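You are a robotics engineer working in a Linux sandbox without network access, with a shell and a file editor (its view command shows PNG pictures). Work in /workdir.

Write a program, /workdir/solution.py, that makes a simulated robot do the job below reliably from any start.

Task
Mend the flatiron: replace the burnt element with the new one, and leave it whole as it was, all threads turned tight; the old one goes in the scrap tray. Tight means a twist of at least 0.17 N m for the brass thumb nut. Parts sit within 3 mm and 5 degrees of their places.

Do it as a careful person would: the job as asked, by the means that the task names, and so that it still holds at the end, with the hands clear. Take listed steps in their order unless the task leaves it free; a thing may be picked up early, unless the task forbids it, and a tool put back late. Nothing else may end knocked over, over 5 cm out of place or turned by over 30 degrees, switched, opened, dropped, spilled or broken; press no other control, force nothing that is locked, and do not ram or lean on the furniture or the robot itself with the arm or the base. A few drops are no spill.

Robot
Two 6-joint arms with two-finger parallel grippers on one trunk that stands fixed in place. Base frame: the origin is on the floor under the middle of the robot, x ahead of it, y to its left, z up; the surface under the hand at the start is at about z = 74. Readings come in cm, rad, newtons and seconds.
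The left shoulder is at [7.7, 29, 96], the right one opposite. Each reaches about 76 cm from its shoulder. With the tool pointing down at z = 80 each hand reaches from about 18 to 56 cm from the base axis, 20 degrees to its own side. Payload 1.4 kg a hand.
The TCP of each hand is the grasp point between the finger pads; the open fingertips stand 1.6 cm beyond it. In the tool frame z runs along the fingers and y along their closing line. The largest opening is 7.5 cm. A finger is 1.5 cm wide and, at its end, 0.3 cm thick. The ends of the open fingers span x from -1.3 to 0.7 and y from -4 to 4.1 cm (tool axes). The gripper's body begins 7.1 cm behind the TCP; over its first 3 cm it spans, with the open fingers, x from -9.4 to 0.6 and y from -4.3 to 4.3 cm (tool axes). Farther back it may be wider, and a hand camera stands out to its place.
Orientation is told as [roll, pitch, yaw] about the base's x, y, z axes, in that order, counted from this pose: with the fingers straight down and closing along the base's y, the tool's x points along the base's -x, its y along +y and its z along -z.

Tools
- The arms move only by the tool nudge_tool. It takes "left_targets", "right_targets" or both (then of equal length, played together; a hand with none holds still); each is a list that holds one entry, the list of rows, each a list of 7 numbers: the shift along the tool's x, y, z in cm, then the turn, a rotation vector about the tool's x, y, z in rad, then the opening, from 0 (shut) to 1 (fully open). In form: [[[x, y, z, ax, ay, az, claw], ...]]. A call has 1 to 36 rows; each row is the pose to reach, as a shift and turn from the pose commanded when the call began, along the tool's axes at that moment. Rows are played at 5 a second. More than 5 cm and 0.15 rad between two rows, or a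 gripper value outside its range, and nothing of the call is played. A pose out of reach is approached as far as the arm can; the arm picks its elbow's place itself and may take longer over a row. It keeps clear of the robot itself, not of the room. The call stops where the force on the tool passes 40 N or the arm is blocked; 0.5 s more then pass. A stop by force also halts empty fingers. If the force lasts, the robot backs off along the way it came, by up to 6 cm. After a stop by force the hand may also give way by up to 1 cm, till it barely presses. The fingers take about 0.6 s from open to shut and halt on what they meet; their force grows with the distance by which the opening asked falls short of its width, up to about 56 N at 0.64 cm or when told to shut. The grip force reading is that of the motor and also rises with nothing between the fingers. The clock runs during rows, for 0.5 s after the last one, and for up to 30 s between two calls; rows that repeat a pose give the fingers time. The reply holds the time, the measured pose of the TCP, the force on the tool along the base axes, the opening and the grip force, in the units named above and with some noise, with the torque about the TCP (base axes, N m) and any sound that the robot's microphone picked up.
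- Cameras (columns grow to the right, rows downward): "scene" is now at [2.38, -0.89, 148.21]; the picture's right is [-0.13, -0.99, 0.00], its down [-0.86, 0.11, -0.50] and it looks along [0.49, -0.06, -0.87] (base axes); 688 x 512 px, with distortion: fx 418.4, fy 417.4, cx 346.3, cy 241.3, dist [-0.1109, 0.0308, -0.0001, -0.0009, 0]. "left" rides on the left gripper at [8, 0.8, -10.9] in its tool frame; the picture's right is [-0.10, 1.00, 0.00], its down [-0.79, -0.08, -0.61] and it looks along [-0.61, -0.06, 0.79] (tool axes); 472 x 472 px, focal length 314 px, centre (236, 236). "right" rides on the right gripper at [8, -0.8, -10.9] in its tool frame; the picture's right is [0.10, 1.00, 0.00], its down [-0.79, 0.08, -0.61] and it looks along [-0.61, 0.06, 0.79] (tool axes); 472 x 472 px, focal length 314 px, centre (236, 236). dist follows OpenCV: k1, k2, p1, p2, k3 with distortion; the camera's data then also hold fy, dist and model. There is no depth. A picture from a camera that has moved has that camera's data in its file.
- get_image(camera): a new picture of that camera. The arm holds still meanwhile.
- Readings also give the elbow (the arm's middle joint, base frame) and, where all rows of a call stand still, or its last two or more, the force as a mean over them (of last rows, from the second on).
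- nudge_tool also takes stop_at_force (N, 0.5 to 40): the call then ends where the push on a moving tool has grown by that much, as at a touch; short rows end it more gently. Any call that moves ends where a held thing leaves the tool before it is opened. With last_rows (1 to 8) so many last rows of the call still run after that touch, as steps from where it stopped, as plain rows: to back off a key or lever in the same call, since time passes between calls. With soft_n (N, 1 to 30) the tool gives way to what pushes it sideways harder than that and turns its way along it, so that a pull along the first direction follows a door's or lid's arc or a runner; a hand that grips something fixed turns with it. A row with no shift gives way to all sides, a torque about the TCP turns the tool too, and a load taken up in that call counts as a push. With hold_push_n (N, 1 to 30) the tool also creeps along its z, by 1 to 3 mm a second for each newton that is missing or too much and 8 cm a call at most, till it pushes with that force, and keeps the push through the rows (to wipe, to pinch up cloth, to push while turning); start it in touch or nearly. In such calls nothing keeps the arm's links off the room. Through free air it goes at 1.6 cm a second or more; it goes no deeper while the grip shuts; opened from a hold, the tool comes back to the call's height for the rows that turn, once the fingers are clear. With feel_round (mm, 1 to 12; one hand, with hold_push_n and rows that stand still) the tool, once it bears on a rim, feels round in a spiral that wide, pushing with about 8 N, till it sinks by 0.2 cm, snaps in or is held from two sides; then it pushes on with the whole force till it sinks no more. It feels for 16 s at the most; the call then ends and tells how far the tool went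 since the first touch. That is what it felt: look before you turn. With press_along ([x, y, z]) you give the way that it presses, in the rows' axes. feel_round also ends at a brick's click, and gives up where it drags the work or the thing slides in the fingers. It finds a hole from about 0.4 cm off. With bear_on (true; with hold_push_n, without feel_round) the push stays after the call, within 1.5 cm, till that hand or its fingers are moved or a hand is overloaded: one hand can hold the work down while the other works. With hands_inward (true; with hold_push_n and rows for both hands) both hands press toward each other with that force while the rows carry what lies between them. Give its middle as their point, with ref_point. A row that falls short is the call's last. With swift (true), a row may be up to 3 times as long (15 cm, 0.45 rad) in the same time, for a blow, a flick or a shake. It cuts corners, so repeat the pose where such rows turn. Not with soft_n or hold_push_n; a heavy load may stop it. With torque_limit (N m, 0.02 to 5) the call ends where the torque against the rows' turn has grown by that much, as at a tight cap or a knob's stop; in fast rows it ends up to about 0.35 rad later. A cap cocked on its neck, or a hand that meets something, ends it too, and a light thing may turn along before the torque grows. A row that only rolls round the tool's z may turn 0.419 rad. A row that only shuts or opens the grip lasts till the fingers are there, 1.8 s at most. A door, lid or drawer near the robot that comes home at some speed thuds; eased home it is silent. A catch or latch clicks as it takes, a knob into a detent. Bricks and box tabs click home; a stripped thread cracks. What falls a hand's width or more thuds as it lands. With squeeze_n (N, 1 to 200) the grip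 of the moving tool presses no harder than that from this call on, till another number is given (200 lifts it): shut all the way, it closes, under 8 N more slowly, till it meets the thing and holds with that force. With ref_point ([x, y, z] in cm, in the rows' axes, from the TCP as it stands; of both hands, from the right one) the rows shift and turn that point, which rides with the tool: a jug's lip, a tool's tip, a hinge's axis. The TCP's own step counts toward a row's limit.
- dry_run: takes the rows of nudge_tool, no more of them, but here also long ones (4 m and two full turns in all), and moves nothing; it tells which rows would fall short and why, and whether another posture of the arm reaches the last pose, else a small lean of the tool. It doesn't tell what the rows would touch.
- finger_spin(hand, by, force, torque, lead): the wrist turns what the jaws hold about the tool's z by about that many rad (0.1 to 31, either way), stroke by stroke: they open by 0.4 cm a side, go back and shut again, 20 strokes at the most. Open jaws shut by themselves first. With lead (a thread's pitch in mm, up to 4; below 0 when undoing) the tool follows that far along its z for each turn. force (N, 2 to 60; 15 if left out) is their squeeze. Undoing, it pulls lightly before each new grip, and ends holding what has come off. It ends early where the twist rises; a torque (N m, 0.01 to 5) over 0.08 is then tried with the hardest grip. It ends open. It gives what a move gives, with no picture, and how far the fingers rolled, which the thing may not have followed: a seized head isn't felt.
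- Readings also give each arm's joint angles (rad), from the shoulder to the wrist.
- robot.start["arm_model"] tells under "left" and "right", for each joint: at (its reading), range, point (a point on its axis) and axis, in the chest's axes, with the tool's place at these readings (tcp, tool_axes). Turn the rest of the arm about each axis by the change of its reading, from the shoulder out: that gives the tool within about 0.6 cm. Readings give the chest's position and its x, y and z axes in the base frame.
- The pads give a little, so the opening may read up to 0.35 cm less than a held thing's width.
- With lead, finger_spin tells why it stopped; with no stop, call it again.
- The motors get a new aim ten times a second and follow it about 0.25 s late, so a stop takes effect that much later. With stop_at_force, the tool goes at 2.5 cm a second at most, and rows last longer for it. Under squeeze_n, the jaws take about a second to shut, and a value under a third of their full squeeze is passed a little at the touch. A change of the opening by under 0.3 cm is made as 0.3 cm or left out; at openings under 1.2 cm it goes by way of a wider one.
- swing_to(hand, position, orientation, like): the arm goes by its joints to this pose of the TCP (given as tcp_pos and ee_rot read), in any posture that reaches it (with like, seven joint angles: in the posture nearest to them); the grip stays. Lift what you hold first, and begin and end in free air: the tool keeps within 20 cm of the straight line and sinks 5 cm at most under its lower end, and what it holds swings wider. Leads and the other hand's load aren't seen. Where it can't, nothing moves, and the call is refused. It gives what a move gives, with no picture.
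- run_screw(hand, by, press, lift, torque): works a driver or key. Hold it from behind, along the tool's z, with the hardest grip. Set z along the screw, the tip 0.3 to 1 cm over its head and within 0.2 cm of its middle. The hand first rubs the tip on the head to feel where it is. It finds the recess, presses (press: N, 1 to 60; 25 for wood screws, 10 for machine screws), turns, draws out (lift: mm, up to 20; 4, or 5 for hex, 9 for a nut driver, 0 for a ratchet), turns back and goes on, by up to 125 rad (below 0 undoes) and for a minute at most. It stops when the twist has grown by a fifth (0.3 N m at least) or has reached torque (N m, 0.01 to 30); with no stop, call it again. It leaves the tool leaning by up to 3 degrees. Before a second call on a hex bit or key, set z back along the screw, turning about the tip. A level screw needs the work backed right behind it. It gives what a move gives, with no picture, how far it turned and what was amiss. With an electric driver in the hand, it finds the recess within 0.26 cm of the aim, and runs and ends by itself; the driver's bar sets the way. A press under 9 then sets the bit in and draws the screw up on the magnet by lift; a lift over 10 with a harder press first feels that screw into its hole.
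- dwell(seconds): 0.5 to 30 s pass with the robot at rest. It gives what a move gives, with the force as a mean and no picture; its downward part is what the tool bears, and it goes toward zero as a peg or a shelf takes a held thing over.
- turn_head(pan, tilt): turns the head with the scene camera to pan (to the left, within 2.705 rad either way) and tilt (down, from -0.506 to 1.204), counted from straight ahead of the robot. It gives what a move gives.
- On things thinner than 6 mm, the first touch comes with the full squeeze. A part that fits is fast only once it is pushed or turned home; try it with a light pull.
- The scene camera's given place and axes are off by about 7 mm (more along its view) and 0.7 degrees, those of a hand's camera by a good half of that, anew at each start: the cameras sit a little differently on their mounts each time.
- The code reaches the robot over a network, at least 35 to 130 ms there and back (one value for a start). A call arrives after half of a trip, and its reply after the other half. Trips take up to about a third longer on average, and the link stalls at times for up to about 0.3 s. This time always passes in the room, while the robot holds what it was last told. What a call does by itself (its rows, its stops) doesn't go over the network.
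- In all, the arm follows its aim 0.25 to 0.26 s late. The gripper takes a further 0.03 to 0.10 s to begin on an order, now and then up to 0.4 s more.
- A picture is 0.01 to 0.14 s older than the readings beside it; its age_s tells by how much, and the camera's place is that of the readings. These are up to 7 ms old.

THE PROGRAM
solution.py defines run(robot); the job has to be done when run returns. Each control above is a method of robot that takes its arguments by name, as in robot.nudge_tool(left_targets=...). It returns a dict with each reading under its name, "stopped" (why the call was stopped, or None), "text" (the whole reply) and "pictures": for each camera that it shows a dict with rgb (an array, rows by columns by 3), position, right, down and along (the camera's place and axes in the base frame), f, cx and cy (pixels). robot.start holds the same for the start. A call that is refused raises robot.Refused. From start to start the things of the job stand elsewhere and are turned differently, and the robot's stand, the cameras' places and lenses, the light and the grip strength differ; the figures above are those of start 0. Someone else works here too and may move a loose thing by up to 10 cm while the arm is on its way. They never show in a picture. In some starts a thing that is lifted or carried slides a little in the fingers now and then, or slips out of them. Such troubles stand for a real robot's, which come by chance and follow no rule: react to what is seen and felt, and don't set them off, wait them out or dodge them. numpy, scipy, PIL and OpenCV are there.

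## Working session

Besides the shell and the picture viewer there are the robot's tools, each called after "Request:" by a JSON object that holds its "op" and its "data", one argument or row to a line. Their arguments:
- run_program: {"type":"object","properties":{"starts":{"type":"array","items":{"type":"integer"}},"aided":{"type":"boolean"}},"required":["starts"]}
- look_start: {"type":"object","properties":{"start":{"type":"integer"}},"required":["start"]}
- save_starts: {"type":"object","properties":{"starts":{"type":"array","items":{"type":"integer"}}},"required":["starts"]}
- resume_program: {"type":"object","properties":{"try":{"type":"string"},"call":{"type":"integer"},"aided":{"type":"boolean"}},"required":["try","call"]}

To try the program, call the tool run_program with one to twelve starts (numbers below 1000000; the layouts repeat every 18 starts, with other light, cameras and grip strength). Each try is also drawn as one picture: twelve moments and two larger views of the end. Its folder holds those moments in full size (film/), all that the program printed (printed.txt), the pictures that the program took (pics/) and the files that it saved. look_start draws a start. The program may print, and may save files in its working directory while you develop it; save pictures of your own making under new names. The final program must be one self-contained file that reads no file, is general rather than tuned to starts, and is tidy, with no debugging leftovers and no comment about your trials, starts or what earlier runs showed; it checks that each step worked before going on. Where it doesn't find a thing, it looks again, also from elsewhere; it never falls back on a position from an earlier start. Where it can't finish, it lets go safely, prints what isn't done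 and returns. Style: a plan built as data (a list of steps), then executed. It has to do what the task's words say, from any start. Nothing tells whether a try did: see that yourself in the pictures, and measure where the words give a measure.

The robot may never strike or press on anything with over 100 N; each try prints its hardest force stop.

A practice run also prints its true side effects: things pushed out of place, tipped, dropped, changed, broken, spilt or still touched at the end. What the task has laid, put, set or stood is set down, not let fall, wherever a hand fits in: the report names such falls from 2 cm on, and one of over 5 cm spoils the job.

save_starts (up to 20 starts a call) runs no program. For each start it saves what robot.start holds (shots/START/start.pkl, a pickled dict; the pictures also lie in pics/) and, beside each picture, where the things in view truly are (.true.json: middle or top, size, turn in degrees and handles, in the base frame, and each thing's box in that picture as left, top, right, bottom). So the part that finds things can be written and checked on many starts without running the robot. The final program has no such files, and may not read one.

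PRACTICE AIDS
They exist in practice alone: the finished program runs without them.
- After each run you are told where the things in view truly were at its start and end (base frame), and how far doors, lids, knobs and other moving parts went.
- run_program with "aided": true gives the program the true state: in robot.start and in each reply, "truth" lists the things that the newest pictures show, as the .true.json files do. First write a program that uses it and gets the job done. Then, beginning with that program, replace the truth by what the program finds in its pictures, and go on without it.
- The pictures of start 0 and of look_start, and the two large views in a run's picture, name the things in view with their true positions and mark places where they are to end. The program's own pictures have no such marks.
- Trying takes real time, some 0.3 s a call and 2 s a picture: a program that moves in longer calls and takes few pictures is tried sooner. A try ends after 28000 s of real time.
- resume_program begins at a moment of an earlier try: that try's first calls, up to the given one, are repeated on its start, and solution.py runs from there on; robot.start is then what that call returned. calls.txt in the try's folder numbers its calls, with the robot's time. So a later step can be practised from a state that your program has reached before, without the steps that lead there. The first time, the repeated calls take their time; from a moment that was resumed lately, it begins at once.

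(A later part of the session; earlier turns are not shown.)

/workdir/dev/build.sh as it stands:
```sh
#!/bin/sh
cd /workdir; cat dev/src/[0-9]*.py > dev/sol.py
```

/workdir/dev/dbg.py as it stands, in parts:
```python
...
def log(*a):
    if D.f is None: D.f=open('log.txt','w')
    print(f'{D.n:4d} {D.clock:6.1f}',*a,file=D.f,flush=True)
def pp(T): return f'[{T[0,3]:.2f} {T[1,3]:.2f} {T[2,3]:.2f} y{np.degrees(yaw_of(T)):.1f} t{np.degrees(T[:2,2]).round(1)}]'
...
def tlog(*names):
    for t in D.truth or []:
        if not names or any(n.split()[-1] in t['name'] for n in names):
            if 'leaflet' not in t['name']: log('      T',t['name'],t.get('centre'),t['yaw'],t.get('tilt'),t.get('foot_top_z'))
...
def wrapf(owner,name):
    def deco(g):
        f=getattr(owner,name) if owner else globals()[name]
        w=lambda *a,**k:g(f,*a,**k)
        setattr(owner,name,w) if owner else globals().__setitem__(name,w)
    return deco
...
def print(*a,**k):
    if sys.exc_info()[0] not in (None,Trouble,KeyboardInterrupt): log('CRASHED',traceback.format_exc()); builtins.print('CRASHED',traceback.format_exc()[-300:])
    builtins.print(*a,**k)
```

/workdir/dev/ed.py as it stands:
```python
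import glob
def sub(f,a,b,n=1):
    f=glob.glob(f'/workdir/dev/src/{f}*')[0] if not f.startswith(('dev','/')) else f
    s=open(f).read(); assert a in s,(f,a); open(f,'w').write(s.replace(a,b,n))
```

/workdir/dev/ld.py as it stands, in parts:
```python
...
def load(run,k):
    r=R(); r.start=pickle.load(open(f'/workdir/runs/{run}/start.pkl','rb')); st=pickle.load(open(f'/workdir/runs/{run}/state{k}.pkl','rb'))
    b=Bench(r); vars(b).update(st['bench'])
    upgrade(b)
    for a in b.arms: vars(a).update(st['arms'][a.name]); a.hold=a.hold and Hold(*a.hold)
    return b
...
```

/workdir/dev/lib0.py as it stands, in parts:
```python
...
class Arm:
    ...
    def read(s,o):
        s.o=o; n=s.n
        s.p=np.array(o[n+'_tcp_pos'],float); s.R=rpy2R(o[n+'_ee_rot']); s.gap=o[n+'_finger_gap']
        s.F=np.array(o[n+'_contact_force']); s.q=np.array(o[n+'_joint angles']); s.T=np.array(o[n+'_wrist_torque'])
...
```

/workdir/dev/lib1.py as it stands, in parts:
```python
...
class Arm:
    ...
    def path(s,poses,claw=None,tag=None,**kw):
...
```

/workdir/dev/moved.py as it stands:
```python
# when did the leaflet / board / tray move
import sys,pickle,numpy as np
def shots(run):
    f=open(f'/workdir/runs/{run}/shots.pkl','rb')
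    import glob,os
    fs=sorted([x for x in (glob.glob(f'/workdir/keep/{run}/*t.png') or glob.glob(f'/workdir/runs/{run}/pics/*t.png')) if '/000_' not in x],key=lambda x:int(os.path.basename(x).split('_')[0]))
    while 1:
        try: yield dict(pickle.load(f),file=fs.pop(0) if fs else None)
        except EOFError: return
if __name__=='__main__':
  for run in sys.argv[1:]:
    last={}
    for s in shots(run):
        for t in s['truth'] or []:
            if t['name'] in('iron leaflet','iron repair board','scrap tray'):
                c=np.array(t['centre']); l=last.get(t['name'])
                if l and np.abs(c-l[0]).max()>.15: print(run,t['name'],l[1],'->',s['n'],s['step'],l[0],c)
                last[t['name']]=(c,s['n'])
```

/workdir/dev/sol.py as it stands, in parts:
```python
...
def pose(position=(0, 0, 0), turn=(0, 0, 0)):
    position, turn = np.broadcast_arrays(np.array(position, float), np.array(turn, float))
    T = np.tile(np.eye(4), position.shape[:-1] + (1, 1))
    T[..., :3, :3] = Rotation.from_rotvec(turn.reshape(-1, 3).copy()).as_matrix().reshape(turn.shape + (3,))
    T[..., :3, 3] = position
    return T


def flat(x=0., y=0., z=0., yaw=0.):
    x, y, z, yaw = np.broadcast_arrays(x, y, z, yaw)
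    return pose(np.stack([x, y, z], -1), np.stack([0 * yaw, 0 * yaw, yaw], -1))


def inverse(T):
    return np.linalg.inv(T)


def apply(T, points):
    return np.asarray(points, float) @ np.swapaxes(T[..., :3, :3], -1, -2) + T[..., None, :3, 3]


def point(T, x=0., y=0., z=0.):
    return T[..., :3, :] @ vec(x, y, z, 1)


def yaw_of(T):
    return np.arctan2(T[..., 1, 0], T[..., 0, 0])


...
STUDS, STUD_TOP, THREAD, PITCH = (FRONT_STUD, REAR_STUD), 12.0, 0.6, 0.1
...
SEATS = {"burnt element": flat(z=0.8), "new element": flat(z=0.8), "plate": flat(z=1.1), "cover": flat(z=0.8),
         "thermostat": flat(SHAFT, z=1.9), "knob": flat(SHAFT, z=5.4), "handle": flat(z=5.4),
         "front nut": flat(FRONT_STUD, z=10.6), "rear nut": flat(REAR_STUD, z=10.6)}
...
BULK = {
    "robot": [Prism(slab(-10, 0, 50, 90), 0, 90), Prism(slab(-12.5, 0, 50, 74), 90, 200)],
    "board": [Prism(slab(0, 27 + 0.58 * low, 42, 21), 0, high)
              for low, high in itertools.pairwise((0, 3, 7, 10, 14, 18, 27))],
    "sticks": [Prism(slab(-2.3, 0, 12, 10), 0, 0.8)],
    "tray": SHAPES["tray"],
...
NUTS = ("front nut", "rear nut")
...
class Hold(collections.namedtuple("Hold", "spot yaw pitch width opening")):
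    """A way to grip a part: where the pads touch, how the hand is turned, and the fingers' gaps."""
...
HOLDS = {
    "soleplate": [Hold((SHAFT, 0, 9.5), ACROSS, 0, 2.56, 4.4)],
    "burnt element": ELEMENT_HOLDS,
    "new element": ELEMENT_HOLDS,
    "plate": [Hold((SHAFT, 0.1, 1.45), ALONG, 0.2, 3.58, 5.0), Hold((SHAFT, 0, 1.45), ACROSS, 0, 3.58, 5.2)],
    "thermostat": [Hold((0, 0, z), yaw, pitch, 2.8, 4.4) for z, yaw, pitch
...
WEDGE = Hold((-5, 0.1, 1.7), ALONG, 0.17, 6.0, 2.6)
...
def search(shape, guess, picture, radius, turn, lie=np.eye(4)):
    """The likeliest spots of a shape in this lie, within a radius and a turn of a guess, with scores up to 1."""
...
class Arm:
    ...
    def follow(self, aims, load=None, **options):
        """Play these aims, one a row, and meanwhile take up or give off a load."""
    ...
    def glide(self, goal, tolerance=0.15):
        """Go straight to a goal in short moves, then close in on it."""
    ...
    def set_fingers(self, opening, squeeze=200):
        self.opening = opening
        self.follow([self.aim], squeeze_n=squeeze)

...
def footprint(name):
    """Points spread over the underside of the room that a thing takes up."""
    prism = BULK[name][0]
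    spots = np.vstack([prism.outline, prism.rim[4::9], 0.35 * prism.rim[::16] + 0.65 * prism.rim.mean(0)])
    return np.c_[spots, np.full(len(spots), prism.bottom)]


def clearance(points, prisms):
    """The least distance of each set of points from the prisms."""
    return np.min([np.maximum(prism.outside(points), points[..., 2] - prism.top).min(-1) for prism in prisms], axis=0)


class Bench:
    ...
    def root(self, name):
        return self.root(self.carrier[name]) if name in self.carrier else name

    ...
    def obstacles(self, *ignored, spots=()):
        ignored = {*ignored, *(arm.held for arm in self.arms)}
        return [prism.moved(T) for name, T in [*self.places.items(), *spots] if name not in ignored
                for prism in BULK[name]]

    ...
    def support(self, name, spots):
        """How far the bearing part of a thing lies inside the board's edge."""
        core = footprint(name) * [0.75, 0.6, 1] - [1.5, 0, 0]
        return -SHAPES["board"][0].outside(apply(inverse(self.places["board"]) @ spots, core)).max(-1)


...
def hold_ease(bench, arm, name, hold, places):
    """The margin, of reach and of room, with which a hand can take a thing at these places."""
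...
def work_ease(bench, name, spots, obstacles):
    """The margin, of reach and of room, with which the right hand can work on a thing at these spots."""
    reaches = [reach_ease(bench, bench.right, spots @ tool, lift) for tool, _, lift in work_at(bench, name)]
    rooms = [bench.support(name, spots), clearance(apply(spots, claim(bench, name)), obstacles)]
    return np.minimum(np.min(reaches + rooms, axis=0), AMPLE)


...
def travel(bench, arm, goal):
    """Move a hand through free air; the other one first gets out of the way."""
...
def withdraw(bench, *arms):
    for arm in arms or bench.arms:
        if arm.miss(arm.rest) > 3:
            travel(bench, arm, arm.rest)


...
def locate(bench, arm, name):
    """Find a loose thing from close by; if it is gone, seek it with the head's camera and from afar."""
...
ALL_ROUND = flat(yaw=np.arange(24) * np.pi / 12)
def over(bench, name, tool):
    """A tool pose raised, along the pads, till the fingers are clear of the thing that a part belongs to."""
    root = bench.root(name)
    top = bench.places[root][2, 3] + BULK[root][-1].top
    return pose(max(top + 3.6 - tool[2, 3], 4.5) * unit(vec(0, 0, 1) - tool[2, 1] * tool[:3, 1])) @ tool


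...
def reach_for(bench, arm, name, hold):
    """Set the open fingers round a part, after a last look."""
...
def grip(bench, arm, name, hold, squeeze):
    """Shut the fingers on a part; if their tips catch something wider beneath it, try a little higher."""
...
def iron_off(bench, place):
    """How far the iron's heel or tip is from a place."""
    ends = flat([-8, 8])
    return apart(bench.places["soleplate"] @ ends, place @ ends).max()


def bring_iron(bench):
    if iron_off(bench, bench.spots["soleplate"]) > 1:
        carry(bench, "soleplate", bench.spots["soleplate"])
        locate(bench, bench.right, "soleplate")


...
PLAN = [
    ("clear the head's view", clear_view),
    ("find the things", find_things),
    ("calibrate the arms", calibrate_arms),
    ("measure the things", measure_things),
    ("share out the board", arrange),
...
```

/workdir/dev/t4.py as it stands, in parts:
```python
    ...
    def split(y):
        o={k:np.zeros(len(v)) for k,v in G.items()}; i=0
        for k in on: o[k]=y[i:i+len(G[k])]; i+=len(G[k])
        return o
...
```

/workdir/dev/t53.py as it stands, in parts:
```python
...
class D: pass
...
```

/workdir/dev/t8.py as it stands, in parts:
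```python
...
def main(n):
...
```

View /workdir/view/m.png

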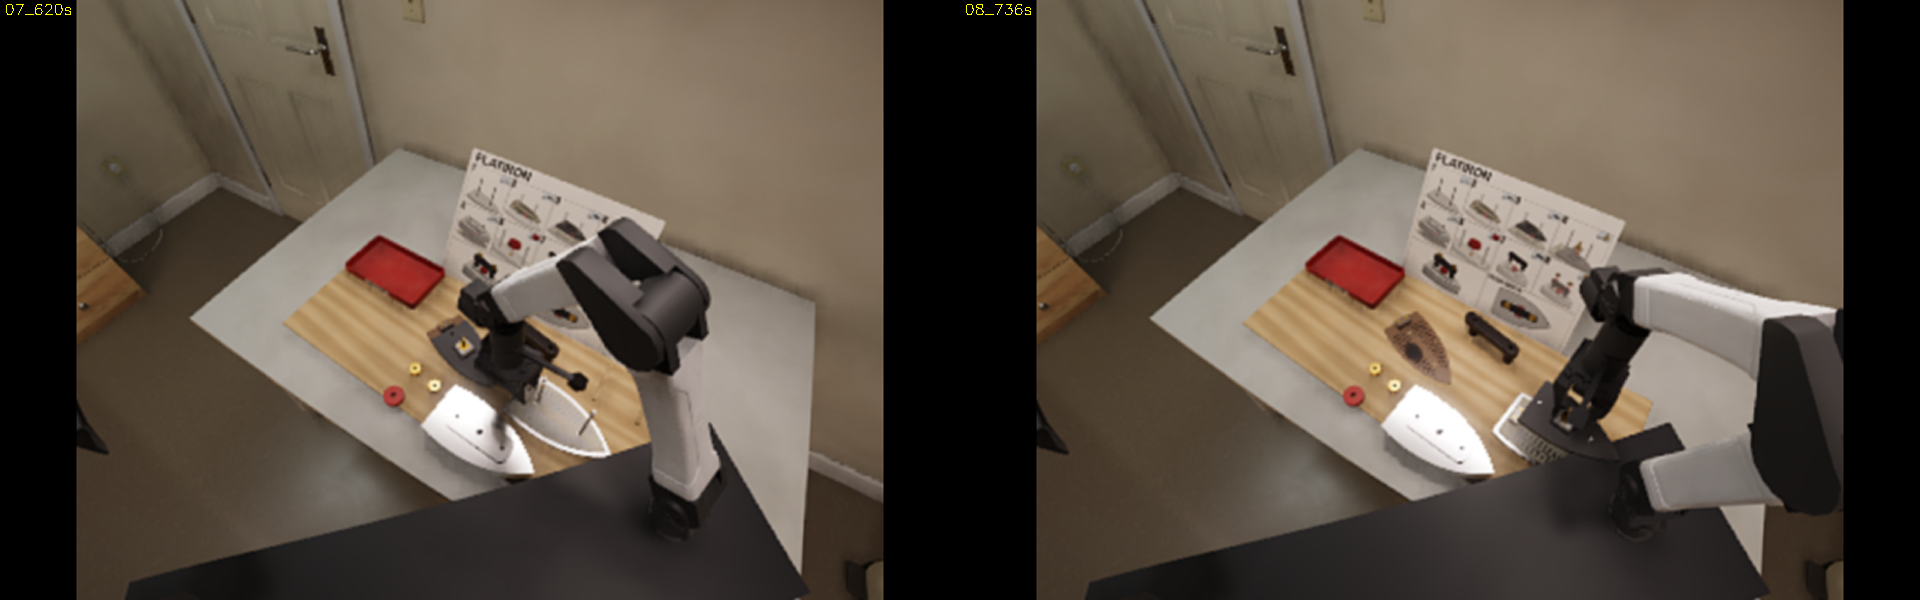

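```bash
cd /workdir; cat > dev/t62.py <<'E'
import re,glob,numpy as np,collections
np.set_printoptions(precision=1,suppress=True)
out=[]
for f in sorted(glob.glob('runs/*/log.txt')):
    run=f.split('/')[1]; L=open(f).read().split('\n'); last=None; step=''; contact=False; moves=[]
    for l in L:
        if ' STEP ' in l: step=l.split('STEP')[1][:28]
        m=re.match(r'\s*\d+\s+\S+\s+([rl]) (\S+)',l)
        if m:
            moves.append(m[2].split('/')[-2:])
        t=re.search(r' T soleplate \[(.*?)\] (\S+)',l)
        if t:
            c=np.r_[np.array(t[1].split(','),float),float(t[2])]
            names={x for mv in moves for x in mv}
            if last is not None and 'swing' in names and not names&{'lift','lower','jiggle','touch_tips','let_go','turn_wrist','dab','grip'}:
                d=c-last; out.append(np.linalg.norm(d[:2]))
                if out[-1]>.25 or abs(d[3])>1.5: print(run,l.split()[0],step,last,d,names-{'swing','travel','snapshot'})
            last=c; moves=[]
print(len(out))
E
python dev/t62.py | cut -c1-220 | tail -30
cat > /tmp/t.py <<'E'
import sys; sys.path.insert(0,'/workdir/dev')
from ld import *
b=load('035_start158',15); a=b.right
b.places.update({'soleplate':flat(26.4,-24.0,75,np.radians(-146)),'plate':flat(44.0,-9.6,75.3,np.radians(-159)),'burnt element':flat(45.9,-8.9,75,np.radians(-159)),'handle':flat(42.7,-23,74.9,np.radians(-149)),'cover':flat(26.3,-7.9,74.9,np.radians(-141)),'knob':flat(39,6.5,74.9),'front nut':flat(43.5,1.5,74.9),'rear nut':flat(39,-1.5,74.9)})
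a.aim=a.pose=over(b,'plate',b.places['plate']@flat(-1.4)@WEDGE.tool); a.gap=a.opening=5.
goal=over(b,'soleplate',b.places['soleplate']@SEATS['plate']@HOLDS['plate'][0].tool)
rows=[]; a.follow=lambda aims,**k:(rows.extend(aims),setattr(a,'aim',aims[-1]),print('call',len(aims)))
start=a.aim; travel(b,a,goal)
for T in [start]+rows: print(apply(inverse(b.places['soleplate'])@T,np.array([(0,2.8,1.6),(0,-2.8,1.6)])).ravel())
E
python /tmp/t.py
```

```text
026_start131 108  5 bring the iron within rea [ 42.3 -11.1  84.  -93. ] [ -6.5 -15.8  -0.5 -28. ] set()
026_start131 1278  25 put the iron back 4064 [  35.7  -26.7   83.9 -122. ] [ 6.4 15.5 -0.1 28. ] set()
026_start132 108  5 bring the iron within rea [ 42.1 -13.   83.7 -45. ] [ -8.1 -11.9  -0.2 -75. ] set()
026_start132 1051  23 lay the nut over 3423 [  34.1  -25.3   83.7 -122. ] [  0.9  -9.3   0.4 -17. ] {'set_down'}
026_start132 1248  25 put the iron back 4319 [  34.6  -34.7   83.8 -139. ] [ 7.7 21.5  0.  94. ] set()
026_start133 110  5 bring the iron within rea [ 49.  -13.1  83.4 -84. ] [-11.9 -13.2  -0.1 -38. ] set()
026_start133 1291  25 put the iron back 4035 [  37.4  -26.3   83.8 -123. ] [11.5 13.   0.  38. ] set()
026_start134 110  5 bring the iron within rea [ 46.1   2.5  83.8 -98. ] [-16.8 -20.6  -0.1  18. ] set()
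026_start134 582  17 put on the thermostat 18 [ 30.  -18.8  91.9 -79. ] [ -1.8 -26.4 -11.3 -60. ] {'views'}
028_start136 120  5 bring the iron within rea [ 40.  -13.   83.6 -82. ] [ -6.9 -10.4   0.   16. ] set()
030_start146 111  5 bring the iron within rea [ 38.5  -1.6  83.8 -89. ] [-12.2 -19.9   0.  -13. ] set()
030_start146 909  23 put the iron back 1987 [  26.6  -21.5   83.8 -103. ] [12.  19.9  0.3 13. ] {'set_down'}
030_start150 108  5 bring the iron within rea [ 42.1 -13.   83.7 -45. ] [ -7.9 -12.3  -0.3 -76. ] set()
030_start150 942  23 put the iron back 2048 [  33.9  -25.3   83.7 -122. ] [ 8.2 12.1 -0.1 76. ] set()
030_start151 108  5 bring the iron within rea [ 49.  -13.2  83.5 -84. ] [-12.3 -11.9  -0.1 -36. ] set()
030_start151 917  23 put the iron back 2007 [  36.6  -25.3   83.9 -121. ] [12.2 12.  -0.1 36. ] set()
030_start152 108  5 bring the iron within rea [ 45.7   2.2  83.3 -98. ] [-19.3 -25.3   0.3 -23. ] set()
030_start152 909  23 put the iron back 1955 [  26.8  -23.    83.8 -122. ] [18.8 24.9 -0.1 24. ] set()
033_start200 108  5 bring the iron within rea [ 38.7  -1.5  83.7 -89. ] [-11.4 -23.    0.  -20. ] set()
033_start201 108  5 bring the iron within rea [ 41.1  -1.6  83.6 -86. ] [ -4.8 -20.6  -0.2 -41. ] set()
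033_start202 111  5 bring the iron within rea [ 44.   -1.9  83.7 -73. ] [-16.6 -20.8  -0.4 -28. ] set()
033_start203 109  5 bring the iron within rea [ 42.3 -11.   83.7 -93. ] [ -6.4 -14.9   0.  -28. ] set()
033_start204 108  5 bring the iron within rea [ 42.  -13.1  83.7 -45. ] [ -7.8 -12.1  -0.1 -76. ] set()
033_start205 115  5 bring the iron within rea [ 49.1 -13.   83.9 -84. ] [-12.6 -11.   -0.3 -33. ] set()
033_start206 110  5 bring the iron within rea [ 45.9   2.5  83.5 -99. ] [-18.6 -16.6   0.2  -1. ] set()
033_start207 108  5 bring the iron within rea [ 40.6  -9.8  83.8 -89. ] [-13.7 -23.7  -0.2  -5. ] set()
033_start208 108  5 bring the iron within rea [ 39.9 -13.   83.6 -82. ] [-11.5 -11.7   0.   -3. ] set()
033_start209 108  5 bring the iron within rea [ 35.7 -12.2  83.8 -72. ] [ -9.3  -6.1  -0.2 -37. ] set()
035_start158 109  5 bring the iron within rea [  42.7   -3.8   84.1 -140. ] [-19.3 -19.8  -0.6  31. ] set()
1659
call 9
[-31.61  -0.03   7.42 -26.15  -1.29   7.42]
[-30.16  -0.03   7.8  -24.69  -1.22   7.8 ]
[-26.39  -0.02   8.78 -20.88  -1.05   8.78]
[-22.62  -0.02   9.76 -17.08  -0.88   9.76]
[-18.84  -0.02  10.74 -13.28  -0.71  10.74]
[-16.06  -0.02  12.94 -10.49  -0.57  12.94]
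[-13.12  -0.02  14.58  -7.54  -0.45  14.58]
[-9.22 -0.02 14.58 -3.62 -0.27 14.58]
[-5.31 -0.02 14.58  0.29 -0.09 14.58]
[-3.8  -0.02 14.63  1.8  -0.02 14.63]
```

```bash
cd /workdir; cat dev/slips.py | head -30; python dev/slips.py | tail -60 | cut -c1-170; grep -h "left the tool" runs/*/printed.txt | sed -E 's/: the (right|left) arm.*row ([0-9]+).*//' | sort | uniq -c | sort -rn
```

```text
import re,glob
for f in sorted(glob.glob('/workdir/runs/02[0-9]_start*/log.txt')+glob.glob('/workdir/runs/01[789]_start*/log.txt')):
    L=open(f).read().split('\n')
    for i,l in enumerate(L):
        if ' STEP ' in l: step=' '.join(l.split()[4:-1])
        if 'TROUBLE' in l and ('left the tool' in l or 'slipped' in l):
            w=L[i+1].split()+["-"]*9; nxt=next((x for x in L[i+2:] if ' STEP ' in x or ' END ' in x),'')
            print(f.split('/')[-2],step.ljust(28),w[3][-34:].ljust(34),w[7] if len(w)>7 else '','->',' '.join(nxt.split()[2:7]))
018_start4 bring the iron within reach  n/carry/move/set_down/travel/swing 93.64 -> STEP 6 undo the front
018_start4 take off the handle          out/take_off/take/lift/glide/steer 87.00 -> STEP 9 take off the
018_start4 take off the knob            -                                  - -> STEP 10 take off the
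018_start8 take off the plate           out/take_off/take/lift/glide/steer 81.12 -> STEP 12 take off the
018_start9 take off the cover           out/take_off/take/lift/glide/steer 82.89 -> STEP 11 take off the
019_start17 put the iron back            n/carry/move/take/lift/glide/steer 91.49 -> STEP 23 inspect the iron
019_start3 tighten the front nut        rry_out/screw_on/stroke/turn_wrist 87.55 -> STEP 20 tighten the rear
019_start3 tighten the rear nut         rry_out/screw_on/stroke/turn_wrist 87.62 -> STEP 21 scrap the burnt
019_start4 tighten the rear nut         rry_out/screw_on/stroke/turn_wrist 87.65 -> STEP 21 scrap the burnt
019_start7 tighten the front nut        rry_out/screw_on/stroke/turn_wrist 87.78 -> STEP 20 tighten the rear
020_start48 take off the handle          out/take_off/take/lift/glide/steer 90.12 -> STEP 9 take off the
020_start48 take off the cover           out/take_off/take/lift/glide/steer 83.55 -> STEP 11 take off the
020_start48 tighten the front nut        d_on/sight_seat/hover/travel/swing 88.66 -> STEP 20 tighten the rear
020_start51 take off the handle          out/take_off/take/lift/glide/steer 88.01 -> STEP 9 take off the
021_start55 lay the nut over             move/take/lift/glide/steer         79.90 -> STEP 22 tighten the front
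022_start77 put the iron back            n/carry/move/set_down/travel/swing 90.82 -> STEP 23 inspect the iron
022_start84 take off the handle          take_off/take/lift/glide/steer     90.16 -> STEP 9 take off the
022_start84 put on the plate             thread_on/take/lift/glide/steer    80.23 -> STEP 16 put on the
022_start89 put on the cover             d_on/sight_seat/hover/travel/swing 95.34 -> STEP 25 let go safely
023_start91 undo the front nut           /take_off/unscrew/lift/glide/steer 91.39 -> STEP 26 let go safely
023_start92 put on the new element       -                                  - -> STEP 14 free the plate
023_start92 put on the new element       carry_out/recover/free_hand        81.11 -> STEP 14 free the plate
025_start110 take off the handle          take_off/take/lift/glide/steer     90.26 -> STEP 9 take off the
025_start110 tighten the front nut        rry_out/screw_on/stroke/turn_wrist 88.26 -> STEP 22 tighten the rear
025_start113 put on the plate             thread_on/take/lift/glide/steer    82.62 -> STEP 16 take out the
025_start121 take off the cover           take_off/take/lift/glide/steer     89.17 -> STEP 11 take off the
025_start124 tighten the rear nut         ad_on/hover_over_seat/travel/swing 90.83 -> STEP 27 let go safely
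026_start128 take off the plate           take_off/take/lift/glide/steer     81.43 -> STEP 12 take off the
026_start132 put on the new element       ad_on/hover_over_seat/travel/swing 81.70 -> STEP 14 free the plate
      7 Couldn't take off the plate
      6 Couldn't take off the handle
      5 Couldn't put on the plate
      4 Couldn't tighten the front nut
      4 Couldn't take off the cover
      3 Couldn't undo the rear nut
      3 Couldn't tighten the rear nut
      3 Couldn't put on the new element
      2 Couldn't zoo cover
      2 Couldn't undo the front nut
      2 Couldn't put the iron back
      2 Couldn't put on the handle
      2 Couldn't put on the cover
      1 stroke 3 t 348.8 p [ 37.82 -11.92  87.2 ] e [0. 0. 0.] rot [0. 0. 0.] yaw 65.7 F [ 0.1  0.4 -0.2] T [0.06 0.09 0.02] g 2.4 6.7 nut [37.5, -12.1, 86.7] 171.0 0 sole [([38.5, -17.6, 80.9], -79.0)] ['stopped in row 3 (right hand): the held thing left the tool; the commanded pose is now the measured one']
      1 None r t 348.8 88 p [ 37.82 -11.92  87.2 ] err [-0.18 -0.   -0.04] [  0.3  -0.3 141.9] F [ 0.1  0.4 -0.2] T [0.06 0.09 0.02] gap 2.4 gf 6.7 ['stopped in row 3 (right hand): the held thing left the tool; the commanded pose is now the measured one']
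      1 Couldn't zoo nut
      1 Couldn't bring the iron within reach
```

```bash
cd /workdir; python - <<'E'
import sys; sys.path.insert(0,'dev')
from ed import sub
sub('70','''def tumble_of(bench, name):''','''def slide_iron(bench, goal):
    """The opened iron can't be lifted, so it is drawn along the board by a bare stud."""
    def merit(choice):
        arm, hold = choice
        return hold_ease(bench, arm, "soleplate", hold, ends).min() - abs(hold.pitch) - 0.3 * (arm is bench.left)

    ends = np.array([bench.places["soleplate"], goal])
    holds = [Hold((x, 0, STUD_TOP - 0.4), yaw, lean, 0.45, 2.6) for nut, x in zip(NUTS, STUDS)
             if nut not in bench.carrier for yaw in yaw_of(ALL_ROUND) for lean in (-0.6, -0.3, 0, 0.3)]
    arm, hold = max(itertools.product(bench.arms, holds), key=merit)
    reach_for(bench, arm, "soleplate", hold)
    grip(bench, arm, "soleplate", hold, 200)
    bench.places["soleplate"], bench.lost = goal, (arm, "soleplate")
    arm.glide(goal @ hold.tool, 0.5)
    arm.follow([arm.pose])
    arm.set_fingers(hold.opening)
    arm.glide(over(bench, "soleplate", arm.pose), 0.6)
    locate(bench, bench.right, "soleplate")
    bench.lost = None


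def tumble_of(bench, name):''')
sub('80','''def take_off(bench, name):
    arm = bench.right
    if bench.root(name) == "plate" != name:
        return
''','''def keep_at_hand(bench):
    """If the iron has been moved to where it can't be worked on, bring it back."""
    for _ in range(2):
        place, spot = bench.places["soleplate"], bench.spots["soleplate"]
        if iron_off(bench, spot) < 2 or work_ease(bench, "soleplate", place, bench.obstacles("soleplate")) > 0.3:
            return
        if all(nut in bench.carrier for nut in NUTS):
            bring_iron(bench)
        else:
            slide_iron(bench, spot)


def take_off(bench, name):
    arm = bench.right
    if bench.root(name) == "plate" != name:
        return
    keep_at_hand(bench)
''')
sub('80','''    if name in bench.carrier:
        return
    if bench.on_iron''','''    if name in bench.carrier:
        return
    keep_at_hand(bench)
    if bench.on_iron''')
sub('80','''    arm = bench.right
    if name in bench.carrier:
        reach_for(''','''    arm = bench.right
    keep_at_hand(bench)
    if name in bench.carrier:
        reach_for(''')
E
cat > dev/x_slide.py <<'E'

# practice: draw the opened iron to a poor place by a stud, forget that, and let the steps deal with it
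def shove(b,k):
    if k in D.done: return
    D.done.add(k); r=np.random.default_rng(int(abs(b.robot.start['left_tcp_pos'][0]*100))*7+k); old=b.places['soleplate']
    a=r.uniform(0,2*np.pi,600); d=r.uniform(5,10,600); C=pose(np.c_[d*np.cos(a),d*np.sin(a),0*d])@old@flat(yaw=r.normal(0,.15,600))
    low=[p for p in b.obstacles('soleplate','robot')]
    room=np.min([clearance(apply(pose(t*(point(old)-point(C)))@C,footprint('soleplate')),low) for t in (0,.5)],axis=0)
    studs=clearance(apply(C,np.array([(3.7,0,12.),(-5.7,0,12.),(0,0,12)])),BULK['robot'])
    C=C[(room>.5)&(b.support('soleplate',C)>0)&(studs>2.5)]
    if not len(C): return log('SHOVE none')
    e=work_ease(b,'soleplate',C,b.obstacles('soleplate')); C=C[e<max(0,e.min()+.1)]; goal=C[r.integers(len(C))]
    log('SHOVE',pp(old),'->',pp(goal),round(float(work_ease(b,'soleplate',goal,b.obstacles('soleplate'))),1)); tlog('soleplate')
    slide_iron(b,goal); log('SHOVED',pp(b.places['soleplate'])); tlog('soleplate'); withdraw(b); b.places['soleplate']=old
@wrapf(None,'slide_iron')
def _(f,b,goal):
    log('SLIDE',pp(b.places['soleplate']),'->',pp(goal)); tlog('soleplate')
    try: f(b,goal)
    finally: log('SLID',pp(b.places['soleplate'])); tlog('soleplate')
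D.done=set()
for k in (21,18,15,13,10,7): PLAN[k:k]=[(f"shove {k}",shove,k)]
TITLES=[s[0] for s in PLAN]+["let go safely"]
E
cat dev/t53.py; cat dev/mk.py
```

```text
# the zoo in the kinematic mock
import sys; sys.path.insert(0,'dev')
import t8,sol
class D: pass
sol.D=D; sol.log=lambda *a:print('  ',*a); sol.tlog=lambda *a:0
exec(open('dev/x_zoo.py').read().replace('raise KeyboardInterrupt','pass'),vars(sol))
real={}
def rec(b):
    if b.lost and b.lost[1]=='plate' and 'thermostat' in real and 'thermostat' in b.carrier: b.detach('thermostat'); b.places['thermostat']=real.pop('thermostat')
    b.lost=None
sol.recover=rec; sol.forget=lambda b,n,r:0
sd=sol.set_down
def set_down(b,a,place):
    n=a.held; sd(b,a,place); T=b.places[n]; t=sol.tilt_of(T)
    if n=='thermostat':
        g=T@sol.inverse(sol.lie_of(n,t)); b.places[n]=real[n]=sol.level(g,sol.FLOOR)@sol.lie_of(n,0 if t<.6 else 1.57 if t<1.6 else 1.95)
sol.set_down=set_down
pc=sol.pull_clear
def pull(b,n):
    T=b.places[n]; t=sol.tumble_of(b,n); pc(b,n)
    if b.places[n] is not T: print('   pulled',n); b.places[n]=b.places[n]@sol.lie_of(n,t)
sol.pull_clear=pull
for n in sys.argv[1:]: D.done=set(); real.clear(); t8.main(int(n))
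# python dev/mk.py [stop=K] [fail=N] [resume=run:step]  -> solution.py with dev layer
import sys,os,pickle,base64
o=dict(a.split('=') for a in sys.argv[1:]); os.system('sh /workdir/dev/build.sh'); R=None
if 'resume' in o:
    run,k=o['resume'].split(':'); st=pickle.load(open(f'runs/{run}/state{k}.pkl','rb')); start=pickle.load(open(f'runs/{o.get("base",run)}/start.pkl','rb'))
    for c in start['pictures'].values(): c['rgb']=c['rgb'].shape
    R=base64.b64encode(pickle.dumps((st['k'] if 'k' in st else int(k),st,start))); print('resume call',st['n'])
open('solution.py','w').write(open('dev/sol.py').read()+f'\nSTOP={o.get("stop")}; MAXFAIL={o.get("fail",99)}; RESUME={R}\n'+open('dev/dbg.py').read()+(open(o['extra']).read() if 'extra' in o else ''))
```

```bash
cd /workdir; sh dev/build.sh; cat > dev/t63.py <<'E'
import sys; sys.path.insert(0,'dev')
import t8,sol
class D: pass
sol.D=D; sol.log=lambda *a:print('  ',*a); sol.tlog=lambda *a:0; sol.pp=lambda T:f'[{T[0,3]:.1f} {T[1,3]:.1f} y{sol.np.degrees(sol.yaw_of(T)):.0f}]'
def wrapf(o,name):
    def deco(g):
        f=getattr(sol,name); setattr(sol,name,lambda *a,**k:g(f,*a,**k))
    return deco
sol.wrapf=wrapf
exec(open('dev/x_slide.py').read().replace("; b.places['soleplate']=old",""),vars(sol))
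for n in sys.argv[1:]: D.done=set(); t8.main(int(n))
E
sed -n 1,60p dev/t8.py | cut -c1-220; python dev/t63.py 14 3 2>&1 | grep -v "SLID\|SHOVED" | cut -c1-200 | tail -40
```

```text
# kinematic mock: planner and logic only
import sys,json,pickle,time; sys.path.insert(0,'dev')
import sol; from sol import *
np.set_printoptions(precision=1,suppress=True,linewidth=200)
def truth(s):
    t={}
    for c in('left','right','scene'):
        for th in json.load(open(f'shots/{s}/pics/000_{c}.true.json'))['things']: t[th['name']]=th
    t.setdefault('scrap tray',dict(centre=[70.3,2.2],yaw=-138))
    return {k:flat(*t[n]['centre'][:2],z,np.radians(t[n]['yaw'])) for k,n,z in[('board','iron repair board',74.9),('soleplate','soleplate',74.9),('tray','scrap tray',74.9),('new element','new element',75.7),('sticks','ne
class Mock:
    class Refused(Exception): pass
    def __init__(s,n): s.start=pickle.load(open(f'shots/{n}/start.pkl','rb')); s.t=0; s.calls=0; s.o=dict(s.start); s.T={a:downward(*s.start[a+'_tcp_pos'],*s.start[a+'_ee_rot'][::-1]) for a in('left','right')}
    def swing_to(s,**k): return s.o
    def nudge_tool(s,**k):
        a='left' if 'left_targets' in k else 'right'; rows=np.array(k[a+'_targets'][0]); P=pose(np.vstack([[0,0,0],rows[:,:3]]),np.vstack([[0,0,0],rows[:,3:6]]))
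        d=np.array([step_between(A,B) for A,B in zip(P,P[1:])]); m=3 if k.get('swift') else 1
        if np.linalg.norm(d[:,:3],axis=1).max()>5*m or np.linalg.norm(d[:,3:],axis=1).max()>.15*m: raise RuntimeError(f'long row {np.linalg.norm(d[:,:3],axis=1)} {np.linalg.norm(d[:,3:],axis=1)*100}')
        s.T[a]=s.T[a]@P[-1]; s.t+=.6+.2*len(rows); s.calls+=1
        s.o[a+'_tcp_pos']=s.T[a][:3,3]; s.o[a+'_ee_rot']=Rotation.from_matrix(s.T[a][:3,:3]@np.diag([-1,1,-1])).as_euler('xyz'); s.o[a+'_finger_gap']=max(rows[-1,6]*7.5,2.4); s.o[a+'_wrist_torque']=[0,0,.8]
        return s.o
Arm.sag=lambda a,m:0*m
lo=sol.lay_out; LM=[]
def lay(b,c,x): o=lo(b,c,x); LM.append(o[0]); lay.n=[len(v) for v in c.values()]; return o
sol.lay_out=lay
def main(n):
    LM.clear()
    r=Mock(n); b=Bench(r); b.places.update(truth(n)); b.home=b.places['soleplate']; out=[]
    Arm.photograph=lambda a:a.develop(a.robot.start['pictures'][a.name])
    sol.recognise_fallen=sol.recognise=lambda *a,**k:True; sol.sits=lambda *a:True; sol.check_grasp=lambda b,a,*x,**k:a.photograph(); sol.fit=lambda s,g,*a:(g,1,1)
    def grip(b,a,name,h,sq=0):
        a.set_fingers(0)
        if h not in HOLDS[name][:1] or name=='soleplate' or a.name=='left': out.append(f'{name[:4]}:{a.name[0]}{h.yaw:.1f}/{h.pitch}')
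    sol.grip=grip; sol.feel_tip=lambda b,a,s:touch_tips(a,s,.7); sol.element_clings=lambda *a:True; sol.lower=lambda a,p,x,s:a.glide(p@inverse(a.grasp))
    for title,f,*args in PLAN:
        t=time.time()
        try:
            if f in(find_things,measure_things): continue
            if f is calibrate_arms:
                for a in b.arms: g=a.given_mount; tour(b,a); a.given_mount=g
                locate(b,b.right,'soleplate'); locate(b,b.right,'new element'); continue
            f(b,*args)
            if f is arrange: out.append(f'arr {time.time()-t:.0f}s {len(LM)} {max(LM):.1f} {lay.n[:4]} iron {b.spots["soleplate"][:2,3]} {np.degrees(yaw_of(b.spots["soleplate"])):.0f}'); pickle.dump((b.places,b.spots),op
        except Trouble as e: out.append(f'!! {title}: {e}'); break
    print(n,round(r.t),r.calls,' '.join(out),flush=True)
if __name__=='__main__':
    for n in sys.argv[1:]: main(int(n))
   SHOVE [26.0 -23.0 y-118] -> [20.6 -23.1 y-116] -3.8
   SHOVE [26.0 -23.0 y-118] -> [20.4 -24.5 y-126] -4.5
   SHOVE [26.0 -23.0 y-118] -> [21.1 -20.5 y-117] -3.3
   SHOVE [26.0 -23.0 y-118] -> [19.3 -25.1 y-107] -4.7
   SHOVE [26.0 -23.0 y-118] -> [20.6 -28.9 y-112] -3.7
   SHOVE [26.0 -23.0 y-118] -> [22.9 -16.2 y-115] -1.5
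14 1190 870 arr 25s 16 1.4 [158, 564, 772, 91] iron [ 26. -23.] -118 sole:r3.1/-0.24 sole:r0.8/0.3 sole:r0.8/0.3 sole:r0.8/0 sole:r0.8/0 sole:r0.8/0 sole:r0.8/0 sole:r3.1/0 sole:r3.1/0 sole:r0.8/0 sol
   SHOVE [36.2 -30.1 y-131] -> [39.3 -25.4 y-136] -0.1
   SHOVE [36.2 -30.1 y-131] -> [42.1 -31.8 y-123] -0.1
   SHOVE [36.2 -30.1 y-131] -> [42.1 -30.4 y-129] -0.2
   SHOVE [36.2 -30.1 y-131] -> [41.5 -29.9 y-133] -0.3
   SHOVE [36.2 -30.1 y-131] -> [41.5 -29.9 y-136] -0.6
   SHOVE [36.2 -30.1 y-131] -> [41.7 -28.6 y-131] -0.5
3 1166 842 arr 20s 10 2.1 [259, 865, 1051, 147] iron [ 36.2 -30.1] -131 sole:r3.1/-0.12 sole:r0.5/0 sole:r0.5/0 sole:r0.3/0 sole:r0.3/0 sole:r0.3/0 sole:r0.3/0 sole:r0.5/0 sole:r0.5/0 sole:r0.5/0 sole
```

```bash
cd /workdir; python dev/mk.py extra=dev/x_slide.py
```

```text
(no output)
```

Request:
{"op": "run_program", "data": {
  "starts": [158,201,207,209],
  "aided": true
}}

```text
start 158: the program ran to its end; ended at 1802 s after 1384 calls; force stops 0; side effects: none; picture: runs/036_start158/film.png
truly, at the start (base frame, cm): soleplate middle [42.7, -3.7, 80.9], turned -140.0 degrees; new element middle [26.8, -38.0, 76.6], turned -138.0 degrees; chrome cover middle [42.7, -3.7, 78.0], turned -140.0 degrees; red heat knob middle [43.4, -3.1, 80.9], turned -140.0 degrees; black iron handle middle [43.6, -2.9, 82.9], turned -140.0 degrees; brass thumb nut middle [47.0, 0.0, 86.3], turned -140.0 degrees; brass thumb nut middle [39.8, -6.1, 86.3], turned -140.0 degrees; scrap top [70.3, 2.2, 75.3], turned -138.0 degrees; iron repair board middle [42.7, -10.4, 74.8], turned -138.0 degrees; iron leaflet middle [59.8, -29.5, 87.3], turned -138.0 degrees
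truly, at the end (base frame, cm): soleplate middle [42.6, -3.7, 80.9], turned -140.0 degrees; chrome cover middle [42.5, -3.7, 78.0], turned -140.0 degrees; red heat knob middle [43.2, -3.2, 80.9], turned -140.0 degrees; black iron handle middle [43.5, -3.0, 82.9], turned -140.0 degrees; brass thumb nut middle [46.9, -0.1, 86.3], turned 50.0 degrees; brass thumb nut middle [39.7, -6.2, 86.3], turned -149.0 degrees; burnt element middle [71.0, 0.9, 76.2], turned 41.0 degrees; scrap top [70.1, 2.0, 75.3], turned -138.0 degrees; iron leaflet middle [59.8, -29.5, 87.3], turned -138.0 degrees; iron repair board middle [42.7, -10.3, 74.8], turned -138.0 degrees
Couldn't undo the rear nut: the soleplate has been moved.
Couldn't take off the cover: the soleplate has been moved.
Couldn't put on the new element: the soleplate has been moved.
Couldn't put on the plate: the soleplate has been moved.
Couldn't put on the plate: the right hand doesn't get to its place.
Couldn't put on the knob: the iron isn't where it was.
Couldn't put on the knob: the right hand doesn't get to its place.
Couldn't tighten the front nut: the front nut has been moved.
Couldn't shove 21: the right hand doesn't get to its place.
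Couldn't tighten the rear nut: the right hand doesn't get to its place.
Couldn't tighten the rear nut: the right hand is held up.
Couldn't scrap the burnt element: the left hand is held up.
The iron is mended.

start 201: the program ran to its end; ended at 1340 s after 953 calls; force stops 0; side effects: none; picture: runs/036_start201/film.png
truly, at the start (base frame, cm): soleplate middle [41.1, -1.8, 80.9], turned -86.0 degrees; new element middle [55.8, -37.3, 76.6], turned -87.0 degrees; chrome cover middle [41.1, -1.8, 78.0], turned -86.0 degrees; red heat knob middle [41.0, -0.9, 80.9], turned -86.0 degrees; black iron handle middle [41.0, -0.6, 82.9], turned -86.0 degrees; brass thumb nut middle [40.7, 3.8, 86.3], turned -86.0 degrees; brass thumb nut middle [41.3, -5.6, 86.3], turned -86.0 degrees; scrap top [51.9, 21.9, 75.3], turned -87.0 degrees; iron repair board middle [44.3, -7.5, 74.8], turned -87.0 degrees; scrap tray middle [51.9, 21.9, 76.3], turned -87.0 degrees; iron leaflet middle [70.0, -6.3, 87.3], turned -87.0 degrees
truly, at the end (base frame, cm): soleplate middle [34.3, -32.6, 80.9], turned -94.0 degrees; new element middle [55.8, -37.3, 76.6], turned -87.0 degrees; chrome cover middle [34.3, -32.6, 78.0], turned -94.0 degrees; red heat knob middle [34.3, -31.6, 80.9], turned -94.0 degrees; black iron handle middle [34.3, -31.4, 82.9], turned -94.0 degrees; brass thumb nut middle [48.0, -20.9, 75.7], turned -52.0 degrees; brass thumb nut middle [43.8, 3.5, 75.7], turned -83.0 degrees; scrap top [51.9, 21.9, 75.3], turned -87.0 degrees; scrap tray middle [51.9, 21.9, 76.3], turned -87.0 degrees
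Couldn't undo the rear nut: the soleplate has been moved.
Couldn't take off the handle: the right arm was stopped: stopped in row 3 (right hand): the held thing left the tool; the commanded pose is now the measured one.
Couldn't take off the handle: no hand can move the handle.
Couldn't take off the handle: no hand can move the handle.
Couldn't take off the handle: no hand can move the handle.
Couldn't take off the handle: the right hand doesn't get to its place.
Couldn't take off the handle: the right hand doesn't get to its place.
Couldn't take off the handle: the handle is not to be seen.
Couldn't take off the handle: the handle has been moved.
Not done: take off the handle; take off the knob; shove 10; take off the cover; take off the plate; take off the burnt element; shove 13; put on the new element; free the plate; shove 15; put on the plate; put on the thermostat; put on the cover; shove 18; put on the knob; put on the handle; tighten the front nut; shove 21; tighten the rear nut; scrap the burnt element; put the iron back; inspect the iron; draw the hands back.

start 207: the program ran to its end; ended at 831 s after 571 calls; force stops 0; side effects: none; picture: runs/036_start207/film.png
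truly, at the start (base frame, cm): soleplate middle [40.5, -9.9, 80.9], turned -89.0 degrees; new element middle [46.7, -46.4, 76.6], turned -87.0 degrees; chrome cover middle [40.5, -9.9, 78.0], turned -89.0 degrees; red heat knob middle [40.5, -9.0, 80.9], turned -89.0 degrees; black iron handle middle [40.5, -8.7, 82.9], turned -89.0 degrees; brass thumb nut middle [40.4, -4.3, 86.3], turned -89.0 degrees; brass thumb nut middle [40.6, -13.7, 86.3], turned -89.0 degrees; scrap top [42.7, 12.8, 75.3], turned -87.0 degrees; iron repair board middle [35.2, -16.6, 74.8], turned -87.0 degrees; scrap tray middle [42.7, 12.8, 76.3], turned -87.0 degrees; iron leaflet middle [60.9, -15.4, 87.3], turned -87.0 degrees
truly, at the end (base frame, cm): soleplate middle [28.0, -44.0, 80.9], turned -85.0 degrees; new element middle [46.7, -46.4, 76.6], turned -87.0 degrees; thermostat middle [27.9, -43.1, 78.9], turned -86.0 degrees; chrome cover middle [28.0, -44.0, 78.0], turned -86.0 degrees; red heat knob middle [30.6, 10.3, 75.5], turned -38.0 degrees; black iron handle middle [42.7, -25.8, 77.5], turned -152.0 degrees; brass thumb nut middle [30.8, -13.6, 75.7], turned -64.0 degrees; brass thumb nut middle [41.6, -13.5, 75.7], turned -73.0 degrees; scrap top [42.7, 12.8, 75.3], turned -87.0 degrees; iron repair board middle [35.2, -16.7, 74.8], turned -87.0 degrees; scrap tray middle [42.7, 12.8, 76.3], turned -87.0 degrees
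Couldn't shove 7: the right hand doesn't get to its place.
Couldn't shove 10: the right hand doesn't get to its place.
Couldn't take off the cover: the right hand is held up.
Couldn't take off the cover: the right hand is held up.
Couldn't take off the cover: the right hand is held up.
Couldn't take off the cover: the right hand is held up.
Couldn't take off the cover: the right hand is held up.
Couldn't take off the cover: the right hand is held up.
Couldn't take off the cover: the right hand is held up.
Couldn't take off the cover: the right hand is held up.
Not done: take off the cover; take off the plate; take off the burnt element; shove 13; put on the new element; free the plate; shove 15; put on the plate; put on the thermostat; put on the cover; shove 18; put on the knob; put on the handle; tighten the front nut; shove 21; tighten the rear nut; scrap the burnt element; put the iron back; inspect the iron; draw the hands back.

start 209: the program ran to its end; ended at 1990 s after 1519 calls; force stops 0; side effects: none; picture: runs/036_start209/film.png
truly, at the start (base frame, cm): soleplate middle [35.6, -12.3, 80.9], turned -72.0 degrees; new element middle [47.9, -47.3, 76.6], turned -85.0 degrees; chrome cover middle [35.6, -12.3, 78.0], turned -72.0 degrees; red heat knob middle [35.3, -11.4, 80.9], turned -72.0 degrees; black iron handle middle [35.2, -11.1, 82.9], turned -72.0 degrees; brass thumb nut middle [33.9, -6.9, 86.3], turned -72.0 degrees; brass thumb nut middle [36.7, -15.9, 86.3], turned -72.0 degrees; iron repair board middle [35.2, -18.0, 74.8], turned -85.0 degrees; scrap tray middle [41.6, 11.7, 76.3], turned -85.0 degrees; iron leaflet middle [60.9, -15.7, 87.3], turned -85.0 degrees
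truly, at the end (base frame, cm): soleplate middle [35.5, -12.1, 80.9], turned -72.0 degrees; chrome cover middle [35.5, -12.2, 78.0], turned -72.0 degrees; red heat knob middle [35.2, -11.3, 80.9], turned -72.0 degrees; black iron handle middle [35.2, -11.0, 82.9], turned -72.0 degrees; brass thumb nut middle [33.7, -6.8, 86.3], turned -49.0 degrees; brass thumb nut middle [36.7, -15.7, 86.3], turned -30.0 degrees; burnt element middle [41.6, 11.4, 76.2], turned -85.0 degrees; scrap top [41.6, 11.7, 75.3], turned -85.0 degrees; iron repair board middle [35.2, -18.0, 74.8], turned -85.0 degrees; scrap tray middle [41.6, 11.7, 76.3], turned -85.0 degrees
Couldn't undo the rear nut: the soleplate has been moved.
Couldn't take off the cover: the soleplate has been moved.
Couldn't put on the new element: the soleplate has been moved.
Couldn't put on the plate: the soleplate has been moved.
Couldn't put on the plate: the fingers missed the soleplate.
Couldn't put on the knob: the iron isn't where it was.
Couldn't shove 21: the right hand is held up.
The iron is mended.
```

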